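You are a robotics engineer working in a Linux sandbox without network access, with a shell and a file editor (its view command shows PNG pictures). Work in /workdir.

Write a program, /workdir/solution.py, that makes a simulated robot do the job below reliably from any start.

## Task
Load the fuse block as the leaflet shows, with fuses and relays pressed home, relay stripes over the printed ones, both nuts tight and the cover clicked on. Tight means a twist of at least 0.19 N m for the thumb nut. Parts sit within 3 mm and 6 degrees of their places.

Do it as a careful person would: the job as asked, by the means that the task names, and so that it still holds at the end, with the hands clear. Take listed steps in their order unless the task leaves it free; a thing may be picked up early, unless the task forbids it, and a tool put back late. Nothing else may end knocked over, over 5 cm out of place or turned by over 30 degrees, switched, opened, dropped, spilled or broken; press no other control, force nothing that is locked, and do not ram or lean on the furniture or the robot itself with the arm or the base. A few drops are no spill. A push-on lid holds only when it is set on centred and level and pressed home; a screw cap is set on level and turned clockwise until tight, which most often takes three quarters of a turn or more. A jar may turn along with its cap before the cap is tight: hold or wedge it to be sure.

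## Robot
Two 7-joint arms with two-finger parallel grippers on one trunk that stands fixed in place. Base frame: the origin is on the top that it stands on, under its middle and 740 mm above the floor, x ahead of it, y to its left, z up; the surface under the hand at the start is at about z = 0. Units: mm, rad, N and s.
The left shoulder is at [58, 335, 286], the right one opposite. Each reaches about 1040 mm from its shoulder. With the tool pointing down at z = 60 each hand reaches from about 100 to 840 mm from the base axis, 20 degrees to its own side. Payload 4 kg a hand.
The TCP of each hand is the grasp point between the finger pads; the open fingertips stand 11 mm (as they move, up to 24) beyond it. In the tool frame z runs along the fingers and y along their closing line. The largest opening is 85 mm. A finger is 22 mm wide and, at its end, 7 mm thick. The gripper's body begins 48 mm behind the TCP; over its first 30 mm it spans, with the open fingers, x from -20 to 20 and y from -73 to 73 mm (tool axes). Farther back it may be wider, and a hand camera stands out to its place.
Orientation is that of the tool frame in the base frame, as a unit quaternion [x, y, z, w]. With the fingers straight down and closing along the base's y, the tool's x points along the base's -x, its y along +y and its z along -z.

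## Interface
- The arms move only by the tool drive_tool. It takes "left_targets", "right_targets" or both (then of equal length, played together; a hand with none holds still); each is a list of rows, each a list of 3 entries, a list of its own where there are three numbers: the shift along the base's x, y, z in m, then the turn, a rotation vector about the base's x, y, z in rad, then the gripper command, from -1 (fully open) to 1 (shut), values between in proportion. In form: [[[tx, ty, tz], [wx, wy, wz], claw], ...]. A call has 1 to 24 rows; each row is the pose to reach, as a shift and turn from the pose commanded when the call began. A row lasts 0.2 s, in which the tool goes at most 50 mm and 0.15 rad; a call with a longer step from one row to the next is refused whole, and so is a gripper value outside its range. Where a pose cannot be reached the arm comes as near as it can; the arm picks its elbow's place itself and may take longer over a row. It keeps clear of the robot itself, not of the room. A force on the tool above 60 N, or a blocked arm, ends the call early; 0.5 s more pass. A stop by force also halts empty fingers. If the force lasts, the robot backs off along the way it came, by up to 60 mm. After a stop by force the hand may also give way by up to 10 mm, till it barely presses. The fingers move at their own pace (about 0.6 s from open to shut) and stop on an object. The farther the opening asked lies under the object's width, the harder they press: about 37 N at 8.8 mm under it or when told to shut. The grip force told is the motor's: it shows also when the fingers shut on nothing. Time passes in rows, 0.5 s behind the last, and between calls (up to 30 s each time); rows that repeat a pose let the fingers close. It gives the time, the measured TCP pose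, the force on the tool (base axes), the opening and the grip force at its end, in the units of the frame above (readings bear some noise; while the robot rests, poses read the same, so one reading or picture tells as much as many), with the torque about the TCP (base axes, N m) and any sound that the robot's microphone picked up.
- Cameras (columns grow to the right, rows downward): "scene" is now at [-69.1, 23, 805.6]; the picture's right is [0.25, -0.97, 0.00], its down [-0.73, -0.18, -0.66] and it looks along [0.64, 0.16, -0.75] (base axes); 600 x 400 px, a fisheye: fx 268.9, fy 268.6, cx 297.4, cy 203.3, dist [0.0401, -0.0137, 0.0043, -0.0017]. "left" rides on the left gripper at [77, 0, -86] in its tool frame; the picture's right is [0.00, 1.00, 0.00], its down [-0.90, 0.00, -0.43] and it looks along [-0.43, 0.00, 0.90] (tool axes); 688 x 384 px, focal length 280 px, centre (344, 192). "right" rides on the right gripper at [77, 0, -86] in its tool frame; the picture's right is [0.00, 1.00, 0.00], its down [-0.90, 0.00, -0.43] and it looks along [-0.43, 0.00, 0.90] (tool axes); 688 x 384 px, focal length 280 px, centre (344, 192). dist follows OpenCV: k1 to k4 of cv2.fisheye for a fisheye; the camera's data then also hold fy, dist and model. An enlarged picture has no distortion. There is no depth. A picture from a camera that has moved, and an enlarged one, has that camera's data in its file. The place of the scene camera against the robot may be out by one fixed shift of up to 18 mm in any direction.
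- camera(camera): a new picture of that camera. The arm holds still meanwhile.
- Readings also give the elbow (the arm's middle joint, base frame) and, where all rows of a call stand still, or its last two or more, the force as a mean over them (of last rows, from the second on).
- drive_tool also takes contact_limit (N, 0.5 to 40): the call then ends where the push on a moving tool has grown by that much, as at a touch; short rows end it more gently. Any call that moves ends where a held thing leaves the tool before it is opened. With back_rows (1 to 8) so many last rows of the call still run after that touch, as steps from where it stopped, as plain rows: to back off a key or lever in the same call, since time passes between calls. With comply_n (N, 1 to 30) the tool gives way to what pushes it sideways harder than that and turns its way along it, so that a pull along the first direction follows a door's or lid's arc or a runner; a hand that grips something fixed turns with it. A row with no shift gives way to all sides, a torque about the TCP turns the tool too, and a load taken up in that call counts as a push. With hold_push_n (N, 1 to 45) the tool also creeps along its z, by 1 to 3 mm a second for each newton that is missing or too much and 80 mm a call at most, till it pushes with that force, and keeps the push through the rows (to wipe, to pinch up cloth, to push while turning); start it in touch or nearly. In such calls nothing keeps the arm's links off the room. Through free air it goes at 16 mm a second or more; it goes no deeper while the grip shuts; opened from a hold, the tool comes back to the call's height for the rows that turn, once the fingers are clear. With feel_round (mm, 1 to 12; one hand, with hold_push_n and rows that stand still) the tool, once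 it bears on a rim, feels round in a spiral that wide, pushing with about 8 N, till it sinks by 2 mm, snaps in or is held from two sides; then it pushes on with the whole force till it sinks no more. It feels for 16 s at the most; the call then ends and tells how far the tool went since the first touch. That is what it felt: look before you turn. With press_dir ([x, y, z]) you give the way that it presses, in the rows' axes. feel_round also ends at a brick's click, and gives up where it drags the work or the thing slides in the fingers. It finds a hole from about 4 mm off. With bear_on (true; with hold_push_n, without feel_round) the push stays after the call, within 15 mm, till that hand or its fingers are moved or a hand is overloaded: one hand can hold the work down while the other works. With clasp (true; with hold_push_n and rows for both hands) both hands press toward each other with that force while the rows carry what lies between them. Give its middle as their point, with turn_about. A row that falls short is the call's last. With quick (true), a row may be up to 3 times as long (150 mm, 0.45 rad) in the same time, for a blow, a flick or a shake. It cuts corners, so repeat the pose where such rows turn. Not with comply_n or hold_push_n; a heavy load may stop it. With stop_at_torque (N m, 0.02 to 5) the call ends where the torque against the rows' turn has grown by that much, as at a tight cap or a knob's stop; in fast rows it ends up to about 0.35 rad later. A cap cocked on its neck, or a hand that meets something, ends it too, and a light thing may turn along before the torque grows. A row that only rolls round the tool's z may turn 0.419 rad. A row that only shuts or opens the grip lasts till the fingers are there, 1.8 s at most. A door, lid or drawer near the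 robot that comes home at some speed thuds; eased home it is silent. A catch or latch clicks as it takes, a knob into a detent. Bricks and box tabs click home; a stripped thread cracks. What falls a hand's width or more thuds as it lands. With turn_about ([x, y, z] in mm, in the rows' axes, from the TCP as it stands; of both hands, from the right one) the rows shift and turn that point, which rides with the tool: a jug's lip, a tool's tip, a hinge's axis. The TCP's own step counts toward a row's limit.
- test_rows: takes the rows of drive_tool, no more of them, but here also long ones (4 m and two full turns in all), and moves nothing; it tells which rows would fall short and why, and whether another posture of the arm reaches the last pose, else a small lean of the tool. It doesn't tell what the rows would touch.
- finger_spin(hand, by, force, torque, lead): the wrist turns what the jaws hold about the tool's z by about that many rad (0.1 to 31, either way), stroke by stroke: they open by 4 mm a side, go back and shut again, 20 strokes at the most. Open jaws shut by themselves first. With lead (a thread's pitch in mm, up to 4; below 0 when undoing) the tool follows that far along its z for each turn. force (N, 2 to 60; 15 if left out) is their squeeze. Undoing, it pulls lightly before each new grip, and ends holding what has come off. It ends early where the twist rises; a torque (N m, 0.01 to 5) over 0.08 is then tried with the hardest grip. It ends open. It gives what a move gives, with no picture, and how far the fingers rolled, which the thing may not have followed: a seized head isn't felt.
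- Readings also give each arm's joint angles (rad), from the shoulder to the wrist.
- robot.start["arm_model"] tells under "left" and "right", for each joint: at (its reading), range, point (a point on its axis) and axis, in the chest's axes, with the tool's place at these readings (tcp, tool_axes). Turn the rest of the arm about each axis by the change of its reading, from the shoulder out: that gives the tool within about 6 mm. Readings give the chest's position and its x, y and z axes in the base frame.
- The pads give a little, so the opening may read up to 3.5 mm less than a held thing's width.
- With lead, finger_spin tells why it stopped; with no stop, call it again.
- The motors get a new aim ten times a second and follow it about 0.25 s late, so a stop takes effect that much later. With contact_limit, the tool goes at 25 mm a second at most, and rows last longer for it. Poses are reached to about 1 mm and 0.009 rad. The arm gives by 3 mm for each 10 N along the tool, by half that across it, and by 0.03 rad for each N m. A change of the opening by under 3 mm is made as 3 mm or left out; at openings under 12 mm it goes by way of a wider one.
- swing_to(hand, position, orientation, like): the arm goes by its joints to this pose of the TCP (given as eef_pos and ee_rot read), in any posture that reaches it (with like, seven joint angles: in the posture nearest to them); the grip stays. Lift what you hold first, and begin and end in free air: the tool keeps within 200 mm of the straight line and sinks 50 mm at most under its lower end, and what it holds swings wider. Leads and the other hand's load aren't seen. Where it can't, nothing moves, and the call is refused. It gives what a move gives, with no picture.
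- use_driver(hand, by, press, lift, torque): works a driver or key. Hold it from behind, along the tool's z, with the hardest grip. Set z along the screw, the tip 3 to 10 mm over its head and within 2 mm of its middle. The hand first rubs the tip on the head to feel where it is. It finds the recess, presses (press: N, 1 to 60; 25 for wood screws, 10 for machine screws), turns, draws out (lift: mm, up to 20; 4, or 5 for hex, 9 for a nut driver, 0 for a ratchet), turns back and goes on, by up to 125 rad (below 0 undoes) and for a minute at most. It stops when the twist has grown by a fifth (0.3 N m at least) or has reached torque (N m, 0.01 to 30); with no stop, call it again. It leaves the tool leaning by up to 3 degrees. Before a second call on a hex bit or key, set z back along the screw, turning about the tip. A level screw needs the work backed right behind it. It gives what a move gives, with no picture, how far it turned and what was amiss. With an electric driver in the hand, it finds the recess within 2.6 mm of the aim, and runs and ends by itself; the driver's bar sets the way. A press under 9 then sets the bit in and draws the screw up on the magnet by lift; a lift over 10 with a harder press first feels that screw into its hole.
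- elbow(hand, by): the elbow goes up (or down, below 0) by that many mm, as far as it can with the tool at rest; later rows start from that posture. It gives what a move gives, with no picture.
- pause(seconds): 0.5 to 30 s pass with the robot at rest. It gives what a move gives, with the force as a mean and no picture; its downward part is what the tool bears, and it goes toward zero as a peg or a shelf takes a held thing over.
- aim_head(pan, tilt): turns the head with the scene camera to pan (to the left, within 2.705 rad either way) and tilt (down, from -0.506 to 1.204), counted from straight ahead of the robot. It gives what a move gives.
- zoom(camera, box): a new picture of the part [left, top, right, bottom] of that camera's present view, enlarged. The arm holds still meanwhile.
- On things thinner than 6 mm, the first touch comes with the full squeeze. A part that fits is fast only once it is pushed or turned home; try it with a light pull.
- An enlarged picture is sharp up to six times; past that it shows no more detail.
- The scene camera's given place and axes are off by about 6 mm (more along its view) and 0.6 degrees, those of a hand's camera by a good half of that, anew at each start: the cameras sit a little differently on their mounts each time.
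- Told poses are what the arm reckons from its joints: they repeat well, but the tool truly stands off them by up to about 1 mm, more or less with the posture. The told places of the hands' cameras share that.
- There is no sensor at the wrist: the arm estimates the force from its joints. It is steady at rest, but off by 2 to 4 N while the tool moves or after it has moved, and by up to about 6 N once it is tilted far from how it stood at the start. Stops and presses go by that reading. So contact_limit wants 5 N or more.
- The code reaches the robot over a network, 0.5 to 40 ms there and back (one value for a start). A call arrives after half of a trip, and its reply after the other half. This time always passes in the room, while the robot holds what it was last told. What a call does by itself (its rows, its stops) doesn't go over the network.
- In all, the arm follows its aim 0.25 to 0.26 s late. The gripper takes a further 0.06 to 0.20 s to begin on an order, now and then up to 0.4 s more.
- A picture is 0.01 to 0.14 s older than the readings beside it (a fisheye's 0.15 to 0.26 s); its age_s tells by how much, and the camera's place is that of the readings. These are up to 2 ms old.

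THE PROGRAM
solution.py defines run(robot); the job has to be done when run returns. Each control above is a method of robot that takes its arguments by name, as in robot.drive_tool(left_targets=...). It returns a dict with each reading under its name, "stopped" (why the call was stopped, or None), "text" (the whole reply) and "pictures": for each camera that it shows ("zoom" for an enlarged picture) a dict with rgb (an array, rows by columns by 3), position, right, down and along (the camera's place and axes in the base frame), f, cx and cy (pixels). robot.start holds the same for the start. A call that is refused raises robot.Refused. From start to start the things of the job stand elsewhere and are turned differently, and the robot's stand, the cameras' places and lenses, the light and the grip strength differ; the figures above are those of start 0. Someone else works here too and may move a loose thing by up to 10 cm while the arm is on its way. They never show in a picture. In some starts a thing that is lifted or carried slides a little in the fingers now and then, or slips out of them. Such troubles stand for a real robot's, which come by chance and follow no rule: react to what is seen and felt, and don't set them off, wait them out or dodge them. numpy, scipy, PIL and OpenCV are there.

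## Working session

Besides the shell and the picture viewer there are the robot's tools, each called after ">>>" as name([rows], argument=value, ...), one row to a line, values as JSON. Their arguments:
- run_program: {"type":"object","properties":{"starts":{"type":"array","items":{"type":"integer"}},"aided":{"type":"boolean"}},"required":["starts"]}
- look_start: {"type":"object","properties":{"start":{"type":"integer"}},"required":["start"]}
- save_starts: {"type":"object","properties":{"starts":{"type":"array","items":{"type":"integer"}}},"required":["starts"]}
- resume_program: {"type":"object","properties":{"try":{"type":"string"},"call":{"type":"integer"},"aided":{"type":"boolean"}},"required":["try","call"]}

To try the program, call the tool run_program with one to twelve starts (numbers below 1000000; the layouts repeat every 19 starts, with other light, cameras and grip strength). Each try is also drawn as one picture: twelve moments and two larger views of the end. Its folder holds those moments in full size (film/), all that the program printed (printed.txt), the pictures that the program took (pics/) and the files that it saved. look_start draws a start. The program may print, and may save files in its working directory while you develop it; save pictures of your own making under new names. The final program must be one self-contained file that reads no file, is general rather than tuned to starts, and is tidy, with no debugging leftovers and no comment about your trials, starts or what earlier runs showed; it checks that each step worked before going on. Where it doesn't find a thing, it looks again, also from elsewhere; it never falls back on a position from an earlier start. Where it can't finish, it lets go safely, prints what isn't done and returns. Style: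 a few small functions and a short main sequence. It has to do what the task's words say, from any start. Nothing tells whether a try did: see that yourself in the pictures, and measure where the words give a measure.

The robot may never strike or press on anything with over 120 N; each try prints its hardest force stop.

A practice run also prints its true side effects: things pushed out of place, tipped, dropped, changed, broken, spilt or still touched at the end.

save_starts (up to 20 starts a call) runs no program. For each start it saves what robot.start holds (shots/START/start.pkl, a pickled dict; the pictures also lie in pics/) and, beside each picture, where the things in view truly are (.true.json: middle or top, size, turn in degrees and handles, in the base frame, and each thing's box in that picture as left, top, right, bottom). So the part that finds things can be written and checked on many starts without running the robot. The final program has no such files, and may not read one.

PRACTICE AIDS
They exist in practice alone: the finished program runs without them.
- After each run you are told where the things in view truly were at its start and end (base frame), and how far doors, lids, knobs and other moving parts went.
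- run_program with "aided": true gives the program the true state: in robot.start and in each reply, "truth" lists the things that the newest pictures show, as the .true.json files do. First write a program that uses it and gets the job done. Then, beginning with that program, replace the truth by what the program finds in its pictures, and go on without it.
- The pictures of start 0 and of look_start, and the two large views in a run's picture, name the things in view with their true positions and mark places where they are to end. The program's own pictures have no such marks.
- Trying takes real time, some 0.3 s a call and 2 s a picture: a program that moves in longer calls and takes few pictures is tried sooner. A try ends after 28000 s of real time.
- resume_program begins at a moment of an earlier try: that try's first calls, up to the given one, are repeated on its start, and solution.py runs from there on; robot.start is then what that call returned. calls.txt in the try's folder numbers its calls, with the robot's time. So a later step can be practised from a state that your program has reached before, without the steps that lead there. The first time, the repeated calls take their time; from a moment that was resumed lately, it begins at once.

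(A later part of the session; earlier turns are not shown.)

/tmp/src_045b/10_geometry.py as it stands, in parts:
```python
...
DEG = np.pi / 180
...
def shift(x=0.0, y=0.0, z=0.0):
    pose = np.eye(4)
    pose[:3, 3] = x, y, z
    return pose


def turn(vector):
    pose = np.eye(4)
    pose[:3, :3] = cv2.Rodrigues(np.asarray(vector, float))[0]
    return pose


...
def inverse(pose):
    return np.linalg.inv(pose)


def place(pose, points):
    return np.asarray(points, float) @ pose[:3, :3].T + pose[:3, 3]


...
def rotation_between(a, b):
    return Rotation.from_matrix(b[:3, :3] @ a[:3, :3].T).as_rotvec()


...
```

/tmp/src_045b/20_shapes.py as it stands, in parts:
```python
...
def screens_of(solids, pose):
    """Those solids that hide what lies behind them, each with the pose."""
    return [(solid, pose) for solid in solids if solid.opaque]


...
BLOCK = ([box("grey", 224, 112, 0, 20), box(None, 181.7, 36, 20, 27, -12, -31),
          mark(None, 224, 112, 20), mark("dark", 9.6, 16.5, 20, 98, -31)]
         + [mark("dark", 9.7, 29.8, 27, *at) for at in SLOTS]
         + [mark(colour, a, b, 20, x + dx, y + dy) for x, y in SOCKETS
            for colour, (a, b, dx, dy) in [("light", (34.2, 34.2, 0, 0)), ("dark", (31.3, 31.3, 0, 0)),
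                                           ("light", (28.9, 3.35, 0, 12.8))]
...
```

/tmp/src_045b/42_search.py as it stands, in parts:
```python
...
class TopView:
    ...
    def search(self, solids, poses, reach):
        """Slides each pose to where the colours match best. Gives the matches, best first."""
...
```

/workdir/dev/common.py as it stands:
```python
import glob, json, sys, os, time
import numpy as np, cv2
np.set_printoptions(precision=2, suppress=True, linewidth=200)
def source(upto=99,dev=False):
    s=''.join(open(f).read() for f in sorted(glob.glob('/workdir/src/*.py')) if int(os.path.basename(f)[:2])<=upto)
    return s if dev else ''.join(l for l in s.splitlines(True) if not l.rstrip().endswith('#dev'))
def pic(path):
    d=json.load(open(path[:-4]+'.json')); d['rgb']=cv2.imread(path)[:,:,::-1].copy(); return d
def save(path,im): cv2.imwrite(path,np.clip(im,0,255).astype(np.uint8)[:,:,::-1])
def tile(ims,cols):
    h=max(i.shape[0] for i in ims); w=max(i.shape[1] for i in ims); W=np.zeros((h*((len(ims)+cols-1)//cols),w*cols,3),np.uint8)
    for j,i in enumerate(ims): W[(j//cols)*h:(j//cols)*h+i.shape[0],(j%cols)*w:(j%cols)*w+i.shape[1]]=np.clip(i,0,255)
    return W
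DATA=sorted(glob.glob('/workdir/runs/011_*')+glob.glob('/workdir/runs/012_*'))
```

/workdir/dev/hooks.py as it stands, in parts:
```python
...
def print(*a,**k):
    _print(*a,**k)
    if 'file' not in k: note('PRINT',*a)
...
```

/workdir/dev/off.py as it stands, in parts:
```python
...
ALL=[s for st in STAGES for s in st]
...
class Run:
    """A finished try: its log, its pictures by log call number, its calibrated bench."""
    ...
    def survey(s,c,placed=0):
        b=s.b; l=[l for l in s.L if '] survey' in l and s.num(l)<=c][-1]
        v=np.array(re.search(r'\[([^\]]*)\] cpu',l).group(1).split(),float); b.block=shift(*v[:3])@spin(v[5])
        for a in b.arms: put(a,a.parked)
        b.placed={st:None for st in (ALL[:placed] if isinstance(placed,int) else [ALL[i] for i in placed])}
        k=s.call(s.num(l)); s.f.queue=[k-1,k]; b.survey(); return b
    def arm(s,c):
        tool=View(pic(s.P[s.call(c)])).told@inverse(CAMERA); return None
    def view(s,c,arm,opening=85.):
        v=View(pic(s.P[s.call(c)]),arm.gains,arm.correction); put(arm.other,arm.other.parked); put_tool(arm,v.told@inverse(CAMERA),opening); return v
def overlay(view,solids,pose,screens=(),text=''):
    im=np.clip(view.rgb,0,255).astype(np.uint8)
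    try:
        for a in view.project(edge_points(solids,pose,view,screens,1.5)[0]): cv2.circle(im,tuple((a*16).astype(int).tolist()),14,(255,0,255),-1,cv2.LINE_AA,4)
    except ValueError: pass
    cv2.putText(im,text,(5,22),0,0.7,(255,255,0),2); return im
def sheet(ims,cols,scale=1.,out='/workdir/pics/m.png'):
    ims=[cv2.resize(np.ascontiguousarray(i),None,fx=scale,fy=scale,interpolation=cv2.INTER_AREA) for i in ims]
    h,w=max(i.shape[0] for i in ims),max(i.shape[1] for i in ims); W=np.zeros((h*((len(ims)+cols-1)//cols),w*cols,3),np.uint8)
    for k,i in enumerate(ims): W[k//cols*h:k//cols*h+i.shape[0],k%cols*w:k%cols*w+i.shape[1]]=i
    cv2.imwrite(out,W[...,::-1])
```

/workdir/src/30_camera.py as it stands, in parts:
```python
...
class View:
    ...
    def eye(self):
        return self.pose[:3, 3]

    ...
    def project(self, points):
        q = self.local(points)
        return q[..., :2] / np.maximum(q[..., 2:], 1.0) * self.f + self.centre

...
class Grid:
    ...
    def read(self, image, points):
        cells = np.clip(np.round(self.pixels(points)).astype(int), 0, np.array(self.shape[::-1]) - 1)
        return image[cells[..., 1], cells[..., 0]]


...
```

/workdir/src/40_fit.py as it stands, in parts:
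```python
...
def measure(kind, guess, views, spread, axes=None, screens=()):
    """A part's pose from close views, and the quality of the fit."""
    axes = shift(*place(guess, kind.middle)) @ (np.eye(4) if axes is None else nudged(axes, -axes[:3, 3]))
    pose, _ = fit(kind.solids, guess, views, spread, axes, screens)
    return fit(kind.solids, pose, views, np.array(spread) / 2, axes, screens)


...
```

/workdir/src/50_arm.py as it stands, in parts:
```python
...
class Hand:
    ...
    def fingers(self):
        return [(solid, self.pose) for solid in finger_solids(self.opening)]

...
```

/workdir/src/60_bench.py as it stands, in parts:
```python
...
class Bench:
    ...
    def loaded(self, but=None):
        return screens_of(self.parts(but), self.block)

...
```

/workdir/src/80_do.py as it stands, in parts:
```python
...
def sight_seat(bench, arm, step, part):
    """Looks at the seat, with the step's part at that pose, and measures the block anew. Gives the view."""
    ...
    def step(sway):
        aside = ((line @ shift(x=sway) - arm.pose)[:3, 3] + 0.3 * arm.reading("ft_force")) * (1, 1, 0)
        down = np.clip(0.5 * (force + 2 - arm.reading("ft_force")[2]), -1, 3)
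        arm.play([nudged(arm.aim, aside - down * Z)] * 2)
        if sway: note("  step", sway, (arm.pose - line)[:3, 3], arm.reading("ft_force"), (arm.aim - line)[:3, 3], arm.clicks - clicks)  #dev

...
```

View /workdir/pics/m.png

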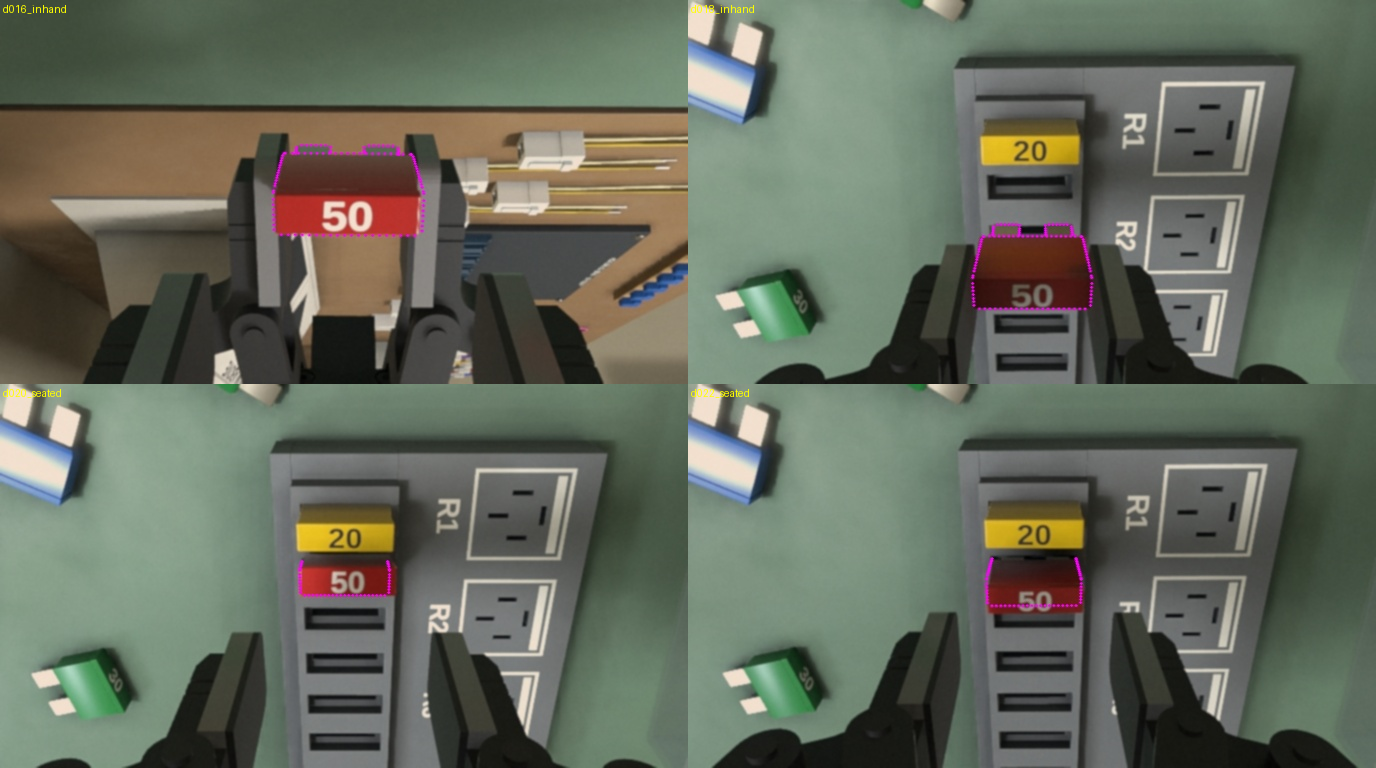

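View /workdir/pics/m2.png

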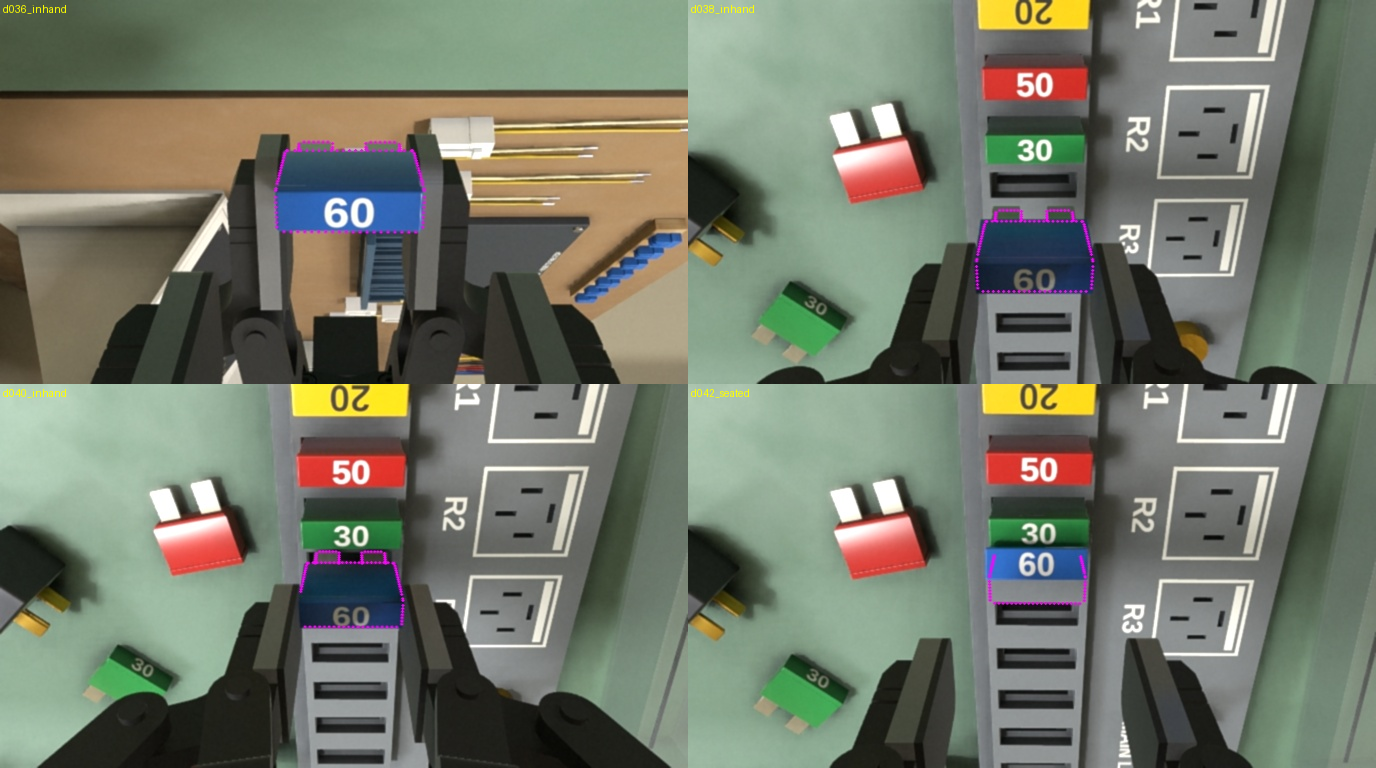

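```bash
cd /workdir && cat > dev/t44.py <<'P'
import glob,re,sys
import numpy as np
rows=[]
for r in sorted(glob.glob('runs/04[58]_*')):
    L=open(r+'/log.txt').read().splitlines(); name=None
    for i,l in enumerate(L):
        if ' PLAN ' in l: name=re.search(r'PLAN (.*?) (left|right)',l).group(1); first=True
        if '] in hand' in l and '] block' in L[i-1] and first:
            first=False
            q=float(re.search(r' q ([\d.]+)',l).group(1)); v=np.array(re.findall(r'\[([^\[\]]*)\]',l)[-1].split(),float)
            seq=[]
            for m in L[i+1:i+60]:
                if 'survey' in m or 'holder' in m: break
                if '] touch' in m: seq.append('t%.1f'%float(m.split('touch')[1].split()[0]))
                if '] pressed' in m: seq.append('P%s:%.1f'%(m.split('pressed')[1].split()[0],float(re.findall(r'\[([^\[\]]*)\]',m)[1].split()[2])))
                if 'heard' in m and ('snap' in m or 'click' in m): seq.append('*')
                if '  step' in m: seq.append('s')
                if '] felt' in m: seq.append('F')
                if '] seated' in m: seq.append('S%.1f(q%s)'%(float(re.findall(r'\[([^\[\]]*)\]',m)[-1].split()[2]),re.search(r' q ([\d.]+)',m).group(1)))
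                if 'PRINT' in m: seq.append('!')
            rows.append((r[5:],re.match(r'\[(\d+)',l).group(1),name,q,v,' '.join(seq)))
kind=sys.argv[1]
R=[r for r in rows if kind in r[2] and not(kind=='fuse' and 'puller' in r[2])]
V=np.array([r[4] for r in R]); print(len(R),'median',np.median(V,0),'mad',np.median(np.abs(V-np.median(V,0)),0)*1.5)
np.set_printoptions(precision=1,suppress=True,linewidth=200)
n=0
for r in R:
    odd=abs(r[4][0])>1.5 or abs(r[4][2])>2 or abs(r[4][4])>3 or r[5].count('t')>1 or 's' in r[5] or '!' in r[5] or r[5].count('S')!=1
    if odd: print(r[0],r[1],r[2],r[3],r[4][[0,2,4]],r[5][:90])
    elif n<8: n+=1; print('   ok',r[0],r[1],r[2],r[3],r[4][[0,2,4]],r[5][:90])
P
python3 dev/t44.py fuse
```

```text
223 median [ 0.   0.2 -0.2  0.   0.   0. ] mad [1.5  1.2  0.15 0.45 0.75 0.3 ]
045_start43 80 yellow fuse 1 0.59 [-1.6 -0.  -1.9] t6.7 * P1:-3.0 S-1.9(q0.73)
045_start43 163 red fuse 2 0.8 [-2.3 -0.  -0.6] t5.2 * P1:-1.3 S-1.5(q0.87)
045_start43 224 green fuse 3 0.67 [-3.5 -0.4 -0.3] t7.0 * P1:1.5 S-1.3(q0.77)
   ok 045_start43 308 blue fuse 4 0.87 [ 0.2 -0.5  0.2] t5.5 * P1:0.5 S1.1(q0.8)
   ok 045_start43 363 yellow fuse 5 0.82 [0.8 0.1 0.9] t9.9 * P1:-3.0 S-0.4(q0.83)
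045_start43 416 orange fuse 6 0.78 [-0.5 -0.7 -0.5] t15.1 t11.0 * P1:3.4 S-0.2(q0.96)
   ok 045_start43 496 green fuse 7 0.79 [ 0.  -0.3 -0.3] t8.5 * P1:1.7 S0.6(q0.71)
045_start43 550 red fuse 8 0.74 [-2.4  0.2 10.9] t7.1 * P1:-1.7 S-0.4(q0.8)
045_start43 615 blue fuse 9 0.76 [-1.6 -0.1 -0.6] t6.8 * P1:-0.4 S-1.0(q0.78)
   ok 045_start48 90 yellow fuse 1 0.85 [-1.5 -0.  -0.2] t7.9 * P1:-0.3 S-0.5(q0.85)
   ok 045_start48 176 red fuse 2 0.87 [ 0.6 -0.  -0.2] t6.0 * P1:0.1 S-1.5(q0.82)
   ok 045_start48 251 green fuse 3 0.64 [ 0.9 -0.3  1.5] t5.7 * P1:-0.7 S0.6(q0.84)
   ok 045_start48 343 blue fuse 4 0.7 [-0.2 -0.2  0.2] t7.0 * P1:-0.8 S0.9(q0.73)
   ok 045_start48 412 yellow fuse 5 0.67 [ 1.4 -0.   0.2] t7.7 * P1:-1.2 S0.7(q0.82)
045_start48 607 red fuse 8 0.8 [-1.8 -0.1  0.2] t4.6 * P1:-1.0 S-0.3(q0.89)
045_start49 141 red fuse 2 0.77 [-1.7 -0.2 -0. ] t4.0 * P1:-2.0 S-1.2(q0.77)
045_start49 206 green fuse 3 0.81 [-2.7 -0.5  0.7] t6.3 * P1:-1.0 S-1.5(q0.8)
045_start49 331 yellow fuse 5 0.74 [-4.7 -0.6  0.7] t7.9 * P1:1.1 S-0.3(q0.83)
045_start49 385 orange fuse 6 0.89 [ 0.2 -0.2  0.4] t5.1 s * s P1:-1.2 S-1.2(q0.82)
045_start49 580 blue fuse 9 0.76 [-0.1  0.1  0.4] t9.7 t9.1 * P1:-2.8 S-0.4(q0.83)
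045_start52 72 yellow fuse 1 0.57 [-0.6 -0.   0.9] t7.0 * s P1:-2.1 S1.0(q0.88)
045_start52 180 green fuse 3 0.76 [-0.5 -0.   0.1] t5.4 s * s P1:-4.1 S-0.7(q0.83)
045_start52 289 yellow fuse 5 0.72 [ 0.4  0.  -0.3] t5.0 s * s P1:-1.4 S-0.6(q0.68)
045_start52 351 orange fuse 6 0.78 [1.2 0.2 1.8] t9.0 t6.8 * P1:-3.3 S1.4(q0.86)
045_start52 556 blue fuse 9 0.84 [-0.1  0.2  1.9] t8.8 t8.2 * P1:-4.1 S-0.5(q0.94)
045_start54 73 yellow fuse 1 0.66 [ 1.8 -0.8 -0. ] t5.6 * P1:-0.1 S1.4(q0.83)
045_start54 255 blue fuse 4 0.62 [ 1.3 -0.9 -0.4] t14.3 t8.1 * P1:2.5 S0.9(q0.88)
045_start54 476 green fuse 7 0.78 [ 2.   0.1 -0.3] t9.1 * P1:-0.2 S-0.5(q0.87)
045_start54 588 blue fuse 9 0.76 [ 1.6 -0.3 -1. ] t11.9 * P1:0.7 S-0.6(q0.81)
045_start55 168 red fuse 2 0.72 [ 1.9 -0.3 -0.1] t8.2 * P1:1.6 S-0.8(q0.81)
045_start55 237 green fuse 3 0.68 [ 3.5 -0.1  0.3] t3.7 * P1:-2.0 S-1.3(q0.66)
045_start55 412 yellow fuse 5 0.48 [3.1 0.2 0.4] t7.3 * P1:0.1 S0.6(q0.71)
045_start55 478 orange fuse 6 0.81 [ 1.8 -0.4  0.2] t10.5 * P1:1.8 S-0.8(q0.76)
045_start55 539 green fuse 7 0.57 [ 2.6 -0.3 -1.2] t14.7 * P1:1.9 S-0.4(q0.74)
045_start55 704 blue fuse 9 0.86 [ 2.6 -0.3 -1.3] t7.7 * P1:2.7 S0.8(q0.92)
045_start56 75 yellow fuse 1 0.69 [ 2.2 -0.2 -0.1] t4.9 * P1:-0.8 S1.2(q0.67)
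045_start56 187 green fuse 3 0.62 [ 1.7 -0.8  0.5] t13.7 * P1:1.0 S0.6(q0.71)
045_start56 553 red fuse 8 0.66 [ 1.1 -0.5  0.4] t13.4 t8.5 * P1:1.0 S1.3(q0.71)
045_start57 502 green fuse 7 0.83 [-0.9 -0.4  0.9] t13.3 t6.3 * P1:1.4 S-0.8(q0.87)
045_start66 137 yellow fuse 1 0.78 [0.6 0.2 0.3] t13.9 t5.1 * P1:1.4 S0.5(q0.76)
045_start66 271 green fuse 3 0.72 [ 2.2 -0.5  0.5] t11.7 t9.3 * P1:-1.0 S-0.5(q0.77)
045_start66 385 yellow fuse 5 0.74 [-0.8 -0.5 -0.3] t14.8 t9.8 * P1:1.8 S-0.1(q0.85)
045_start69 233 blue fuse 4 0.61 [-1.1 -0.   0.1] t17.3 t6.1 * P1:3.5 S0.4(q0.85)
045_start69 466 green fuse 7 0.64 [-1.7 -0.3  1.6] t13.0 t6.7 * P1:1.2 S1.2(q0.76)
048_start58 447 orange fuse 6 0.78 [ 0.3 -0.   1.4] t7.2 s s * s P1:-2.6 S0.0(q0.89)
048_start60 177 red fuse 2 0.83 [-0.6 -0.3  0.5] t9.5 t7.6 * P1:1.9 S-0.4(q0.78)
048_start60 429 orange fuse 6 0.78 [-0.7  0.2  0.3] t4.2 * s P1:-2.2 S-0.7(q0.77)
048_start60 556 red fuse 8 0.8 [-1.4 -0.2 -0.1] t10.3 * s P1:-2.8 S-1.2(q0.82)
048_start61 76 yellow fuse 1 0.84 [ 1.7 -0.1  0.7] t6.9 * P1:0.4 S1.1(q0.73)
048_start61 224 green fuse 3 0.85 [-1.7 -0.4 -0. ] t5.5 * P1:-0.7 S-0.8(q0.72)
048_start62 81 yellow fuse 1 0.7 [ 1.6 -0.1 -0.4] t8.5 * P1:1.3 S-0.4(q0.83)
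048_start62 144 red fuse 2 0.67 [ 1.6 -0.1  0.4] t6.1 * P1:0.8 S-0.8(q0.85)
048_start62 208 green fuse 3 0.74 [ 1.9 -0.2 -0.2] t5.3 * P1:-0.5 S-0.7(q0.67)
048_start62 405 orange fuse 6 0.78 [ 1.9 -0.2  0.1] t6.5 * P1:-0.7 S-0.1(q0.7)
048_start62 609 blue fuse 9 0.7 [ 1.7 -0.2 -0.8] t10.3 * P1:1.0 S-0.1(q0.85)
048_start63 160 red fuse 2 0.69 [ 2.1 -6.7  1.4] t7.6 s s s s P0:2.0 S-7.9(q0.69) s s s s S0.4(q0.4)
048_start63 255 green fuse 3 0.69 [-0.8 -6.8  4.9] t4.0 * P1:-2.9 S0.1(q0.89)
048_start63 366 yellow fuse 5 0.66 [-0.5  0.2  1.3] t2.2 s * s P1:-4.3 S0.6(q0.73)
048_start64 88 yellow fuse 1 0.69 [3.  0.2 1.1] t5.6 * P1:-3.9 S-0.3(q0.77)
048_start64 148 red fuse 2 0.85 [2.  0.1 1.3] t3.8 * P1:-2.2 S0.2(q0.7)
048_start64 486 green fuse 7 0.7 [ 2.4 -0.3  1.2] t12.3 t6.7 * P1:-0.3 S-0.5(q0.7)
048_start64 613 blue fuse 9 0.76 [ 1.9 -0.3 -0.7] t16.9 t6.5 * P1:0.2 S-0.7(q0.85)
048_start67 355 blue fuse 4 0.58 [  2.6 -13.2   1.8] t9.4 t7.3 s s s s P0:0.9 S-0.4(q0.34) !
048_start67 458 blue fuse 4 0.57 [ 0.7 -0.5  1. ] t15.4 t16.1 F t12.8 t11.6 F t13.3 t13.5 F t6.7 s s s s P0:-3.2 S-1.5(q0.38) !
048_start67 975 yellow fuse 5 0.77 [ 1.8 -7.2 -0.9] t27.1 t21.3 F t20.3 t16.3 F s s s s P0:-1.2 S-0.5(q0.15) !
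048_start67 1420 yellow fuse 5 0.73 [-3.2  0.1 -0.3] t26.4 t12.4 F s s s s P0:3.8 S-0.0(q0.28) !
048_start67 1892 yellow fuse 5 0.76 [-1.  -0.5 -2.2] !
048_start67 1964 yellow fuse 5 0.79 [ 1.  -0.2 -1.1] t27.4 t12.8 F s s s s P0:5.7 t10.0 t12.3 F t10.9 t12.2 F s s s s P0:1.1 S-1.1(q0.33) !
048_start67 2426 yellow fuse 5 0.55 [ 0.3  1.1 14.3] t27.6 t25.3 F t25.4 t17.8 F s s s s P0:1.7 S1.8(q0.45) s s s s S-6.3(q0.67)
048_start67 2552 orange fuse 6 0.74 [1.1 0.  0.5] t17.0 t14.5 F s s s s P0:6.1 t11.4 s s s s P0:6.1 S-1.1(q0.3) !
048_start67 2678 orange fuse 6 0.65 [-3.9 -0.   0.5] t16.8 t15.4 s s s s P0:7.3 S-5.9(q0.49) s s s s S1.2(q0.35) !
048_start67 2891 orange fuse 6 0.66 [-4.7  1.3 14.7] t12.6 t10.6 s s s s P0:3.4 S7.6(q0.6) s s s s S5.6(q0.79) !
048_start67 3077 green fuse 7 0.85 [ 0.  -0.4  1.4] !
048_start67 3191 red fuse 8 0.82 [ 1.4 -0.1  0.6] t25.9 t20.5 F t20.2 t14.8 F t16.7 t11.7 F t9.5 t14.9 F !
048_start67 3321 red fuse 8 0.67 [ 1.6 -0.3 -0.8] t26.7 t20.9 F t21.5 t15.8 F t15.7 t12.7 F s s s s P0:-1.1 S2.4(q0.3) !
048_start67 3454 red fuse 8 0.84 [ 0.8 -0.2 -0.1] t27.5 t21.5 F t21.4 t15.7 F t14.8 t12.7 F t12.1 t12.0 F !
048_start67 3583 red fuse 8 0.8 [ 2.2  0.  -0.1] t13.3 t13.0 F t12.8 t12.9 F t10.4 s s s s P0:2.9 S5.2(q0.64) * S-0.6(q0.89)
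048_start68 508 red fuse 8 0.92 [-1.6 -0.3  0. ] t6.0 * P1:-0.6 S-0.2(q0.85)
048_start70 158 red fuse 2 0.62 [-2.1  0.2  1.2] t6.5 * P1:-0.7 S0.1(q0.79)
048_start70 216 green fuse 3 0.73 [1.6 0.  0.5] t5.4 * P1:-0.9 S-0.8(q0.87)
048_start70 507 orange fuse 6 0.82 [-2.7 -0.3 -0.6] t5.7 * P1:0.5 S0.5(q0.83)
048_start71 141 red fuse 2 0.84 [2.6 0.2 0.2] t7.7 * P1:-0.4 S1.3(q0.84)
048_start71 472 green fuse 7 0.7 [ 1.7  0.  -0.5] t7.0 * P1:0.4 S-0.6(q0.76)
048_start72 466 green fuse 7 0.84 [-1.7 -0.4 -0.2] t7.8 s s * s P1:-2.1 S-1.0(q0.76)
048_start72 574 red fuse 8 0.75 [-2.3 -0.2 -0.4] t6.2 * P1:-1.3 S-0.8(q0.74)
048_start72 628 blue fuse 9 0.89 [ 0.5 -0.3 -0.5] t10.3 t5.4 * P1:-0.5 S0.1(q0.8)
048_start73 76 yellow fuse 1 0.78 [1.6 0.1 0.3] t8.0 * P1:-1.3 S0.7(q0.73)
048_start73 133 red fuse 2 0.72 [-1.9 -0.2 -0.7] t6.3 * P1:-1.0 S-0.9(q0.77)
048_start73 404 orange fuse 6 0.73 [-5.5 -0.6  0.1] t7.4 * P1:2.6 S0.3(q0.87)
048_start73 495 green fuse 7 0.77 [-3.8 -0.6 -0.1] t9.9 * P1:0.7 S0.6(q0.79)
```

```bash
cd /workdir && cat > dev/t45.py <<'P'
import glob,re,sys
import numpy as np
np.set_printoptions(precision=1,suppress=True,linewidth=200)
for r in sorted(glob.glob('runs/04[4-8]_*')):
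    try: L=open(r+'/log.txt').read().splitlines()
    except: continue
    name=None
    for i,l in enumerate(L):
        if ' PLAN ' in l: name=re.search(r'PLAN (.*?) (left|right)',l).group(1); first=True
        if '] in hand' in l:
            q=float(re.search(r' q ([\d.]+)',l).group(1)); v=np.array(re.findall(r'\[([^\[\]]*)\]',l)[-1].split(),float)
            seat='] block' in L[i-1]
            if (not seat or first) and (np.linalg.norm(v[[0,2]])>4.5 or abs(v[4])>5):
                t=[m.split('touch')[1].split()[0] for m in L[i+1:i+5] if '] touch' in m] if seat else ''
                if not r.endswith('048_start67') or int(re.match(r'\[(\d+)',l).group(1))<1000: print(r[5:],re.match(r'\[(\d+)',l).group(1),name,'SEAT' if seat else 'over',q,v,t)
            if seat: first=False
P
python3 dev/t45.py
```

```text
045_start43 405 orange fuse 6 over 0.73 [-2.7 -1.8  4.8  0.1  0.3  0.2] 
045_start43 538 red fuse 8 over 0.64 [  1.   -1.5  -0.7   0.1 -14.1  -0.1] 
045_start43 550 red fuse 8 SEAT 0.74 [-2.4  1.1  0.2 -0.7 10.9  0.1] ['7.11']
045_start49 316 yellow fuse 5 over 0.8 [-1.8  2.  -5.1  0.1 -2.  -0.1] 
045_start49 331 yellow fuse 5 SEAT 0.74 [-4.7 -0.5 -0.6  0.3  0.7  0.1] ['7.86']
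045_start54 244 blue fuse 4 over 0.7 [-2.1  2.1  4.3  0.2  1.1 -0.2] 
045_start55 524 green fuse 7 over 0.68 [-2.5  0.6  3.9 -0.   1.  -0.4] 
045_start69 222 blue fuse 4 over 0.71 [-2.6 -0.7  4.3 -0.5  0.  -0.5] 
047_start49 301 blue fuse 4 over 0.8 [-2.   1.8 -4.1  0.1 -1.9  0.1] 
047_start49 427 yellow fuse 5 SEAT 0.71 [-4.7  0.9 -0.6  0.5 -0.2 -0.1] ['16.3']
047_start49 558 green fuse 7 SEAT 0.86 [-5.3 -0.6 -0.4  0.4  1.7  0.2] ['9.79']
047_start49 1226 fuse puller SEAT 0.7 [-5.2 -0.3 -0.1 -0.1  0.6 -0. ] ['1.94']
047_start54 231 green fuse 3 over 0.74 [-3.6  2.6  3.2 -0.1  0.8 -0.7] 
047_start54 291 blue fuse 4 over 0.59 [-3.5  2.2  7.5  0.6  0.3 -0.4] 
047_start54 302 blue fuse 4 SEAT 0.72 [ 5.2 -0.5 -7.2 -0.1  1.7 -0.1] ['4.2']
047_start54 2075 fuse puller over 0.71 [-3.6 -1.6 -2.9 -0.5  0.2  0.2] 
048_start61 740 relay 1 over 0.84 [ 2.1 -0.3 -1.2  0.7 -5.9 -0.3] 
048_start63 160 red fuse 2 SEAT 0.69 [ 2.1 -0.5 -6.7  0.1  1.4 -0. ] ['7.61']
048_start63 255 green fuse 3 SEAT 0.69 [-0.8 -0.5 -6.8 -0.1  4.9 -0.1] ['4.03']
048_start63 675 relay 1 over 0.37 [-10.8   0.7 -10.8  -0.2 -15.4   0.3] 
048_start63 879 relay 3 over 0.73 [-3.1  1.6 -6.2 -0.3 -0.   0.4] 
048_start64 602 blue fuse 9 over 0.71 [-3.7 -0.7  4.  -0.1  0.9 -0.7] 
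048_start67 355 blue fuse 4 SEAT 0.58 [  2.6  -0.6 -13.2   0.3   1.8  -0.2] ['9.38']
048_start67 975 yellow fuse 5 SEAT 0.77 [ 1.8 -1.4 -7.2  0.2 -0.9 -0.4] ['27.11']
048_start68 627 relay 1 over 0.86 [ 2.4  1.3 -2.  -0.1 -6.   0.1] 
048_start68 674 relay 1 SEAT 0.81 [ 0.3  0.8 -7.8  0.4 -1.3  0.5] ['9.88']
048_start70 819 relay 1 SEAT 0.82 [ 1.4  1.1 -7.   0.2  1.5 -0.7] ['8.67']
048_start73 404 orange fuse 6 SEAT 0.73 [-5.5 -0.2 -0.6  0.2  0.1  0.1] ['7.39']
048_start73 782 relay 3 over 0.42 [-12.   -0.9  -5.8  -0.1 -15.2  -0.7] 
048_start73 800 relay 3 SEAT 0.89 [  7.9   1.3   0.6   0.5 -16.1  -0.1] ['4.19']
```

```bash
cd /workdir && cat dev/off.py && ls runs/048_start63/pics | sed -n 25,50p
```

```text
import sys,pickle,re; sys.path.insert(0,'/workdir/dev')
from common import *
import builtins
exec(source(dev=True))
def note(*a): print(*[round(x,2) if isinstance(x,float) else x for x in a])
def note_survey(*a): pass
def note_call(*a): pass
def note_plan(*a): pass
def note_block(*a): pass
def note_fit(tag,kind,pose,view,q,*more,screens=()): print(tag,'q',round(q,2),place(pose,kind.middle).round(1),upward(pose),*more)
def rundir(r): return sorted(glob.glob('/workdir/runs/%s*'%r))[0]
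def callpics(r):
    """call number -> picture path"""
    d=rundir(r); calls=[l.split() for l in open(d+'/calls.txt')]; nums=[int(c[0]) for c in calls if c[-1] in('zoom','camera')]
    fs=sorted([f for f in glob.glob(d+'/pics/*.png') if not os.path.basename(f).startswith('000')],key=lambda f:int(os.path.basename(f).split('_')[0]))
    assert len(fs)==len(nums),(len(fs),len(nums)); return dict(zip(nums,fs))
class Fake:
    class Refused(Exception): pass
    def __init__(s,r):
        s.dir=rundir(r); s.layout=int(s.dir.split('start')[-1])%19
        s.start=pickle.load(open('/workdir/shots/%d/start.pkl'%s.layout,'rb')); s.pics=callpics(r); s.queue=[]
        s.start['pictures']={n:pic(s.dir+'/pics/000_%s.png'%n) for n in('scene','left','right')}
    def aim_head(s,**k): pass
    def camera(s,**k): return {'pictures':{'scene':pic(s.pics[2])}}
    def zoom(s,**k):
        p=pic(s.pics[s.queue.pop(0)]); p['position']=np.array(p['position']); return {'pictures':{'zoom':p}}
def put(arm,joints,opening=85.):
    p=arm.kinematics.forward(joints)[0]; n=arm.name
    arm.readings.update({n+'_eef_pos':p[:3,3],n+'_ee_rot':Rotation.from_matrix(p[:3,:3]).as_quat(),n+'_joint angles':joints,n+'_opening':opening}); arm.aim=p
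ALL=[s for st in STAGES for s in st]
def bench_at(r,call,seated=0):
    f=Fake(r); b=Bench(f); b.park=lambda:None
    for a in b.arms: put(a,a.parked)
    L=open(f.dir+'/log.txt').read()
    m=re.search(r'calibrated .*\] \[([^\]]*)\]\n',L); b.offset=np.array(m.group(1).split(),float)
    m=re.search(r'\[%d\|\d+\] survey d\d+ \[([^\]]*)\]'%call,L); v=np.array(m.group(1).split(),float); b.block=shift(*v[:3])@spin(v[5])
    b.seated=ALL[:seated] if isinstance(seated,int) else [ALL[i] for i in seated]
    b.find_furniture_later=b.seated
    k=max(k for k in f.pics if k<=call and k-1 in f.pics); f.queue=[k-1,k]; b.survey()
    b.placed={s:None for s in b.seated}; f.queue=[k-1,k]; b.survey()
    f.later=sorted(j for j in f.pics if j>k)
    return f,b
def sighting_at(f,b,kind,n,point):
    """examine with the n-th picture after the survey"""
    p=pic(f.pics[f.later[n]]); arm=b.arms[0]
    best=min(b.arms,key=lambda a:abs(length(np.array(point)-a.kinematics.foot)-380))
    v=View(p,best.gains); tool=v.told@inverse(CAMERA); j=best.kinematics.solve(tool)
    if j is not None: put(best,j)
    g=globals(); old=g['look_at']; g['look_at']=lambda *a:(best,v)
    try: return examine(b,kind,np.array(point,float),5)
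    finally: g['look_at']=old
def put_tool(arm,tool,opening):
    j=arm.kinematics.solve(tool); n=arm.name
    if j is not None: arm.readings[n+'_joint angles']=j
    arm.readings.update({n+'_eef_pos':tool[:3,3],n+'_ee_rot':Rotation.from_matrix(tool[:3,:3]).as_quat(),n+'_opening':opening}); arm.aim=tool
class Run:
    """A finished try: its log, its pictures by log call number, its calibrated bench."""
    def __init__(s,r):
        s.r=r; s.dir=rundir(r); s.L=open(s.dir+'/log.txt').read().splitlines(); s.P=callpics(r)
        s.refused=[s.num(l) for l in s.L if 'swing refused' in l]
        s.surveys=[s.num(l) for l in s.L if '] survey' in l]
        s.f=Fake(r); b=s.b=Bench(s.f); b.park=lambda:None
        b.offset=np.array(re.search(r'calibrated .*\] \[([^\]]*)\]\n','\n'.join(s.L)).group(1).split(),float)
        s.survey(s.surveys[1]); c=s.dir+'/corr.pkl'
        if not os.path.exists(c):
            out={}
            for arm in b.arms:
                S=[]
                for l in s.L:
                    if 'calibration view '+arm.name in l:
                        v=s.view(s.num(l),arm); pose,q=b.search_block(BLOCK,[v],b.block,45,(-3,0,3),arm.fingers()); S+=[(v,pose)]*int(q>0.6)
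                out[arm.name]=calibrate(S)[0]
            pickle.dump(out,open(c,'wb'))
        for arm in b.arms: arm.correction=pickle.load(open(c,'rb'))[arm.name]
    def num(s,l): return int(re.match(r'\[(\d+)\|',l).group(1))
    def call(s,c): c-=sum(x<=c for x in s.refused); return max(k for k in s.P if k<=c)
    def survey(s,c,placed=0):
        b=s.b; l=[l for l in s.L if '] survey' in l and s.num(l)<=c][-1]
        v=np.array(re.search(r'\[([^\]]*)\] cpu',l).group(1).split(),float); b.block=shift(*v[:3])@spin(v[5])
        for a in b.arms: put(a,a.parked)
        b.placed={st:None for st in (ALL[:placed] if isinstance(placed,int) else [ALL[i] for i in placed])}
        k=s.call(s.num(l)); s.f.queue=[k-1,k]; b.survey(); return b
    def arm(s,c):
        tool=View(pic(s.P[s.call(c)])).told@inverse(CAMERA); return None
    def view(s,c,arm,opening=85.):
        v=View(pic(s.P[s.call(c)]),arm.gains,arm.correction); put(arm.other,arm.other.parked); put_tool(arm,v.told@inverse(CAMERA),opening); return v
def overlay(view,solids,pose,screens=(),text=''):
    im=np.clip(view.rgb,0,255).astype(np.uint8)
    try:
        for a in view.project(edge_points(solids,pose,view,screens,1.5)[0]): cv2.circle(im,tuple((a*16).astype(int).tolist()),14,(255,0,255),-1,cv2.LINE_AA,4)
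    except ValueError: pass
    cv2.putText(im,text,(5,22),0,0.7,(255,255,0),2); return im
def sheet(ims,cols,scale=1.,out='/workdir/pics/m.png'):
    ims=[cv2.resize(np.ascontiguousarray(i),None,fx=scale,fy=scale,interpolation=cv2.INTER_AREA) for i in ims]
    h,w=max(i.shape[0] for i in ims),max(i.shape[1] for i in ims); W=np.zeros((h*((len(ims)+cols-1)//cols),w*cols,3),np.uint8)
    for k,i in enumerate(ims): W[k//cols*h:k//cols*h+i.shape[0],k%cols*w:k%cols*w+i.shape[1]]=i
    cv2.imwrite(out,W[...,::-1])
045_zoom.json
045_zoom.png
048_zoom.json
048_zoom.png
053_zoom.json
053_zoom.png
054_zoom.json
054_zoom.png
059_zoom.json
059_zoom.png
068_zoom.json
068_zoom.png
087_zoom.json
087_zoom.png
088_zoom.json
088_zoom.png
093_zoom.json
093_zoom.png
097_zoom.json
097_zoom.png
1003_zoom.json
1003_zoom.png
1004_zoom.json
1004_zoom.png
1008_zoom.json
1008_zoom.png
```

```bash
cd /workdir/dev && cat > t46.py <<'P'
from off import *
R=Run('048_start63'); b=R.survey(130,1); arm=b.arms[1]; step=ALL[1]; ims=[]
for c in (183,206):
    v=R.view(c,arm,41); arm.look=lambda *a:v
    sight_seat(b,arm,step,b.block@step.seat); seat=b.block@step.seat
    scr=b.loaded(step)+arm.fingers()+screens_of(BLOCK[:2],b.block); out=[]
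    for h,t in product((0,4,8,12),(-20,-10,0,10,20)):
        g=seat@shift(z=h-8)@turn(Y*t*DEG)@shift(z=8)
        p,q=measure(step.kind,g,[v],(1,1,2,1,4,1),seat,scr); d=inverse(seat)@p
        out.append((q,np.append(d[:3,3],np.degrees(rotation_between(np.eye(4),d))).round(1),p))
    out.sort(key=lambda o:-o[0])
    for o in out[:4]: print(c,round(o[0],2),o[1])
    px=v.project(place(seat,(0,0,15))).astype(int)
    for im in (np.clip(v.rgb,0,255).astype(np.uint8),overlay(v,step.kind.solids,out[0][2],scr)): ims.append(cv2.resize(im[px[1]-70:px[1]+60,px[0]-80:px[0]+80],None,fx=2,fy=2))
sheet(ims,4)
P
python3 t46.py; cd ..; python3 dev/t44.py relay | head -40; python3 dev/t44.py cover | head -20
```

```text
find 0.86
find 0.85
183 0.9 [ -2.4   0.8   5.3  -0.7 -13.6   0.1]
183 0.9 [ -2.5   0.8   5.9  -0.7 -14.1   0.1]
183 0.9 [ -3.4   0.8   7.3  -0.9 -13.5   0.1]
183 0.9 [ -1.6   0.8   3.3  -0.5 -13.    0.3]
206 0.88 [ 0.2  0.4  0.8 -0.1  7.7  0.2]
206 0.87 [ 0.9  0.3 -1.  -0.1  8.3  0.2]
206 0.84 [-0.4  0.7  6.3 -0.3 -0.8  0.3]
206 0.84 [-1.2  0.7  7.8 -0.2 -0.6  0.1]
71 median [ 0.6  0.3 -0.6  0.1 -0.3 -0.1] mad [1.35 0.9  0.3  0.3  1.2  0.3 ]
045_start43 668 relay 1 0.85 [ 1.7  0.1 -0.3] t8.1 t7.9 * P1:-2.4 S-0.2(q0.89)
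045_start43 725 relay 2 0.89 [-1.9 -0.1 -0.9] t4.3 * P1:0.7 S-1.4(q0.62)
   ok 045_start43 797 relay 3 0.93 [-1.2  0.   0.4] t5.5 * P1:-2.7 S-1.8(q0.72)
   ok 045_start48 741 relay 1 0.95 [0.9 0.1 0.6] t5.4 * P1:-3.1 S-2.5(q0.9)
045_start48 826 relay 2 0.9 [ 1.6 -0.5 -0.9] t9.0 t8.1 * P1:-1.1 S0.4(q0.89)
   ok 045_start48 909 relay 3 0.88 [0.2 0.5 2. ] t1.6 * P1:-3.8 S-2.3(q0.91)
   ok 045_start49 645 relay 1 0.91 [ 1.3 -0.7 -0.2] t5.7 * P1:-1.9 S-2.3(q0.89)
045_start49 696 relay 2 0.92 [ 0.5 -0.7 -2. ] t9.3 t6.8 * P1:-0.8 S0.1(q0.83)
045_start49 757 relay 3 0.92 [1.  0.2 0.3] t8.4 t8.1 * P1:-2.5 S0.2(q0.84)
045_start52 619 relay 1 0.9 [-0.3 -0.8 -1.3] t9.7 t6.6 * P1:-0.8 S-0.5(q0.7)
   ok 045_start52 686 relay 2 0.86 [-0.2 -0.9  0.1] t4.2 * P1:-0.3 S-1.7(q0.78)
045_start52 758 relay 3 0.9 [0.6 0.  0.8] t7.8 t5.4 * P1:-2.8 S0.6(q0.85)
045_start54 639 relay 1 0.91 [-1.6 -0.2  0.3] t8.1 t7.4 * P1:-2.6 S-0.7(q0.88)
045_start54 704 relay 2 0.8 [ 2.3 -1.7 -1.9] t9.8 t7.7 * P1:1.1 S-0.0(q0.88)
   ok 045_start54 779 relay 3 0.94 [-0.7 -0.6 -0. ] t2.4 * P1:-2.2 S-1.7(q0.84)
   ok 045_start55 777 relay 1 0.94 [ 0.3 -0.7 -1.5] t4.7 * P1:0.6 S0.8(q0.88)
045_start55 883 relay 2 0.92 [-0.8 -1.1  1.7] t9.3 t10.6 * P1:-0.8 S0.5(q0.61)
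045_start55 943 relay 3 0.93 [ 0.6  0.2 -1.2] t8.1 t5.9 * P1:-2.8 S-0.1(q0.88)
045_start56 675 relay 1 0.86 [ 2.3 -1.  -1.9] t10.4 t4.8 * P1:0.1 S0.3(q0.9)
045_start56 779 relay 2 0.88 [ 2.2 -0.6  0.1] t5.8 * P1:-0.5 S-2.1(q0.84)
045_start56 838 relay 3 0.85 [ 2.2 -0.9 -2.5] t10.1 t7.5 * P1:0.8 S0.3(q0.87)
   ok 045_start57 765 relay 1 0.91 [ 0.7 -0.5 -0.9] t3.2 * P1:0.1 S-1.9(q0.83)
045_start57 823 relay 2 0.88 [ 1.3  0.1 -0.2] t9.0 t7.9 * P1:-1.2 S0.9(q0.88)
045_start57 911 relay 3 0.88 [ 1.9 -0.5 -1.2] t9.5 t7.3 * P1:-1.4 S-0.1(q0.88)
045_start59 760 relay 2 0.92 [ 1.6 -0.6 -1.7] t10.2 t6.2 * P1:-0.5 S0.5(q0.78)
045_start65 1545 relay 1 0.91 [-0.1 -0.7 -0.2] t9.6 t7.0 * P1:-0.8 S0.3(q0.89)
045_start65 1702 relay 3 0.91 [ 0.9 -0.2  0.2] t8.3 t11.2 * P1:-2.3 S0.6(q0.89)
045_start66 839 relay 1 0.97 [ 2.6 -0.4  0.5] t9.9 t11.2 F * P1:-0.7 S0.9(q0.83)
045_start66 944 relay 2 0.82 [ 1.8 -0.8  0.1] t5.5 * P1:0.4 S-1.2(q0.81)
045_start69 712 relay 1 0.9 [ 0.3 -0.4 -0.8] t8.0 t7.9 * P1:-1.7 S0.6(q0.87)
048_start60 746 relay 2 0.89 [-1.   0.2  0.7] t8.2 t10.8 * P1:0.1 S1.2(q0.81)
048_start61 804 relay 2 0.88 [-0.3 -0.6 -1. ] t8.6 t5.5 * P1:0.7 S0.8(q0.71)
048_start61 864 relay 3 0.94 [-0.5  0.1  1.9] t8.2 t6.1 * P1:0.1 S0.4(q0.73)
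048_start62 664 relay 1 0.83 [ 1.6 -0.8 -2.4] t5.2 * P1:0.2 S0.6(q0.85)
048_start62 717 relay 2 0.95 [ 2.2 -0.6  0.2] t4.6 * P1:-1.1 S-2.1(q0.86)
048_start62 797 relay 3 0.91 [ 3.6 -0.6 -1. ] t9.7 t10.3 * P1:-0.0 S0.5(q0.89)
048_start63 804 relay 2 0.93 [ 0.4 -0.7 -1.2] t9.4 t6.6 * P1:-0.1 S0.4(q0.85)
048_start63 893 relay 3 0.87 [-0.9  0.3  0.3] t6.3 t6.1 * P1:-0.5 S-1.2(q0.86)
048_start67 3784 relay 1 0.84 [-2.8 -1.5 -0.8] t4.8 * P1:0.1 S0.8(q0.92)
24 median [-0.1  -0.4  -0.2   0.05  0.1  -0.05] mad [0.525 0.9   0.3   0.375 0.225 0.225]
045_start43 1729 cover 0.84 [-0.  -0.1  0.2] t3.7 * P1:-0.6 S1.4(q0.72) !
045_start48 1751 cover 0.78 [-0.1 -0.2 -0.1] t1.6 * P1:0.5 S0.4(q0.74) !
045_start49 1623 cover 0.76 [-0.4 -0.3  0.1] t2.5 * P1:1.4 S0.7(q0.82) !
045_start52 1622 cover 0.76 [ 2.5 -0.4  0.3] t1.8 * P1:0.9 S0.5(q0.72) !
045_start54 1639 cover 0.88 [-0.1  0.7 -0.1] t1.4 * P1:-0.3 S1.0(q0.79) !
045_start55 1819 cover 0.79 [ 2.8 -0.1  0.1] t1.7 * P1:0.6 S2.4(q0.81) !
045_start56 1824 cover 0.87 [-0.6 -0.2  0.3] t1.9 * P1:0.7 S2.1(q0.79) !
045_start57 1792 cover 0.86 [-0.1 -0.8 -0.3] t2.4 * P1:1.1 S1.9(q0.65) !
045_start59 3173 cover 0.84 [ 0.2 -0.   0.1] t1.3 * P1:0.1 S0.7(q0.64) !
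045_start65 2566 cover 0.89 [-0.6 -0.8  0.3] t1.6 * P1:1.2 S2.0(q0.7) !
045_start66 3872 cover 0.89 [-2.2  0.4 -0.3] t1.7 * P1:-0.0 S0.4(q0.65) !
045_start69 1768 cover 0.51 [1.1 0.5 0.2] t21.9 t11.2 F * t16.2 t7.1 F ! ! ! !
048_start58 1800 cover 0.92 [-0.5  0.2 -0. ] t1.1 * P1:0.0 S0.5(q0.68) !
048_start60 1703 cover 0.83 [-0.2 -0.   0. ] t0.7 * P1:-0.8 S-0.1(q0.71) !
048_start61 1768 cover 0.84 [ 0.2 -0.1 -0. ] t2.3 * P1:1.0 S1.7(q0.68) !
048_start62 1753 cover 0.77 [ 0.6 -2.9 -0.3] t8.7 t7.6 F * P1:-3.6 S-0.3(q0.64) !
048_start63 1838 cover 0.81 [-0.7 -0.6  0.3] t1.7 * P1:0.2 S0.8(q0.71) !
048_start64 1703 cover 0.86 [-1.7 -0.1  0.3] t1.5 * P1:0.1 S2.0(q0.81) !
048_start67 4828 cover 0.76 [-0.1 -0.4  0.2] t5.2 s s s s P0:2.9 S4.2(q0.68) s s s s S4.6(q0.68) !
```

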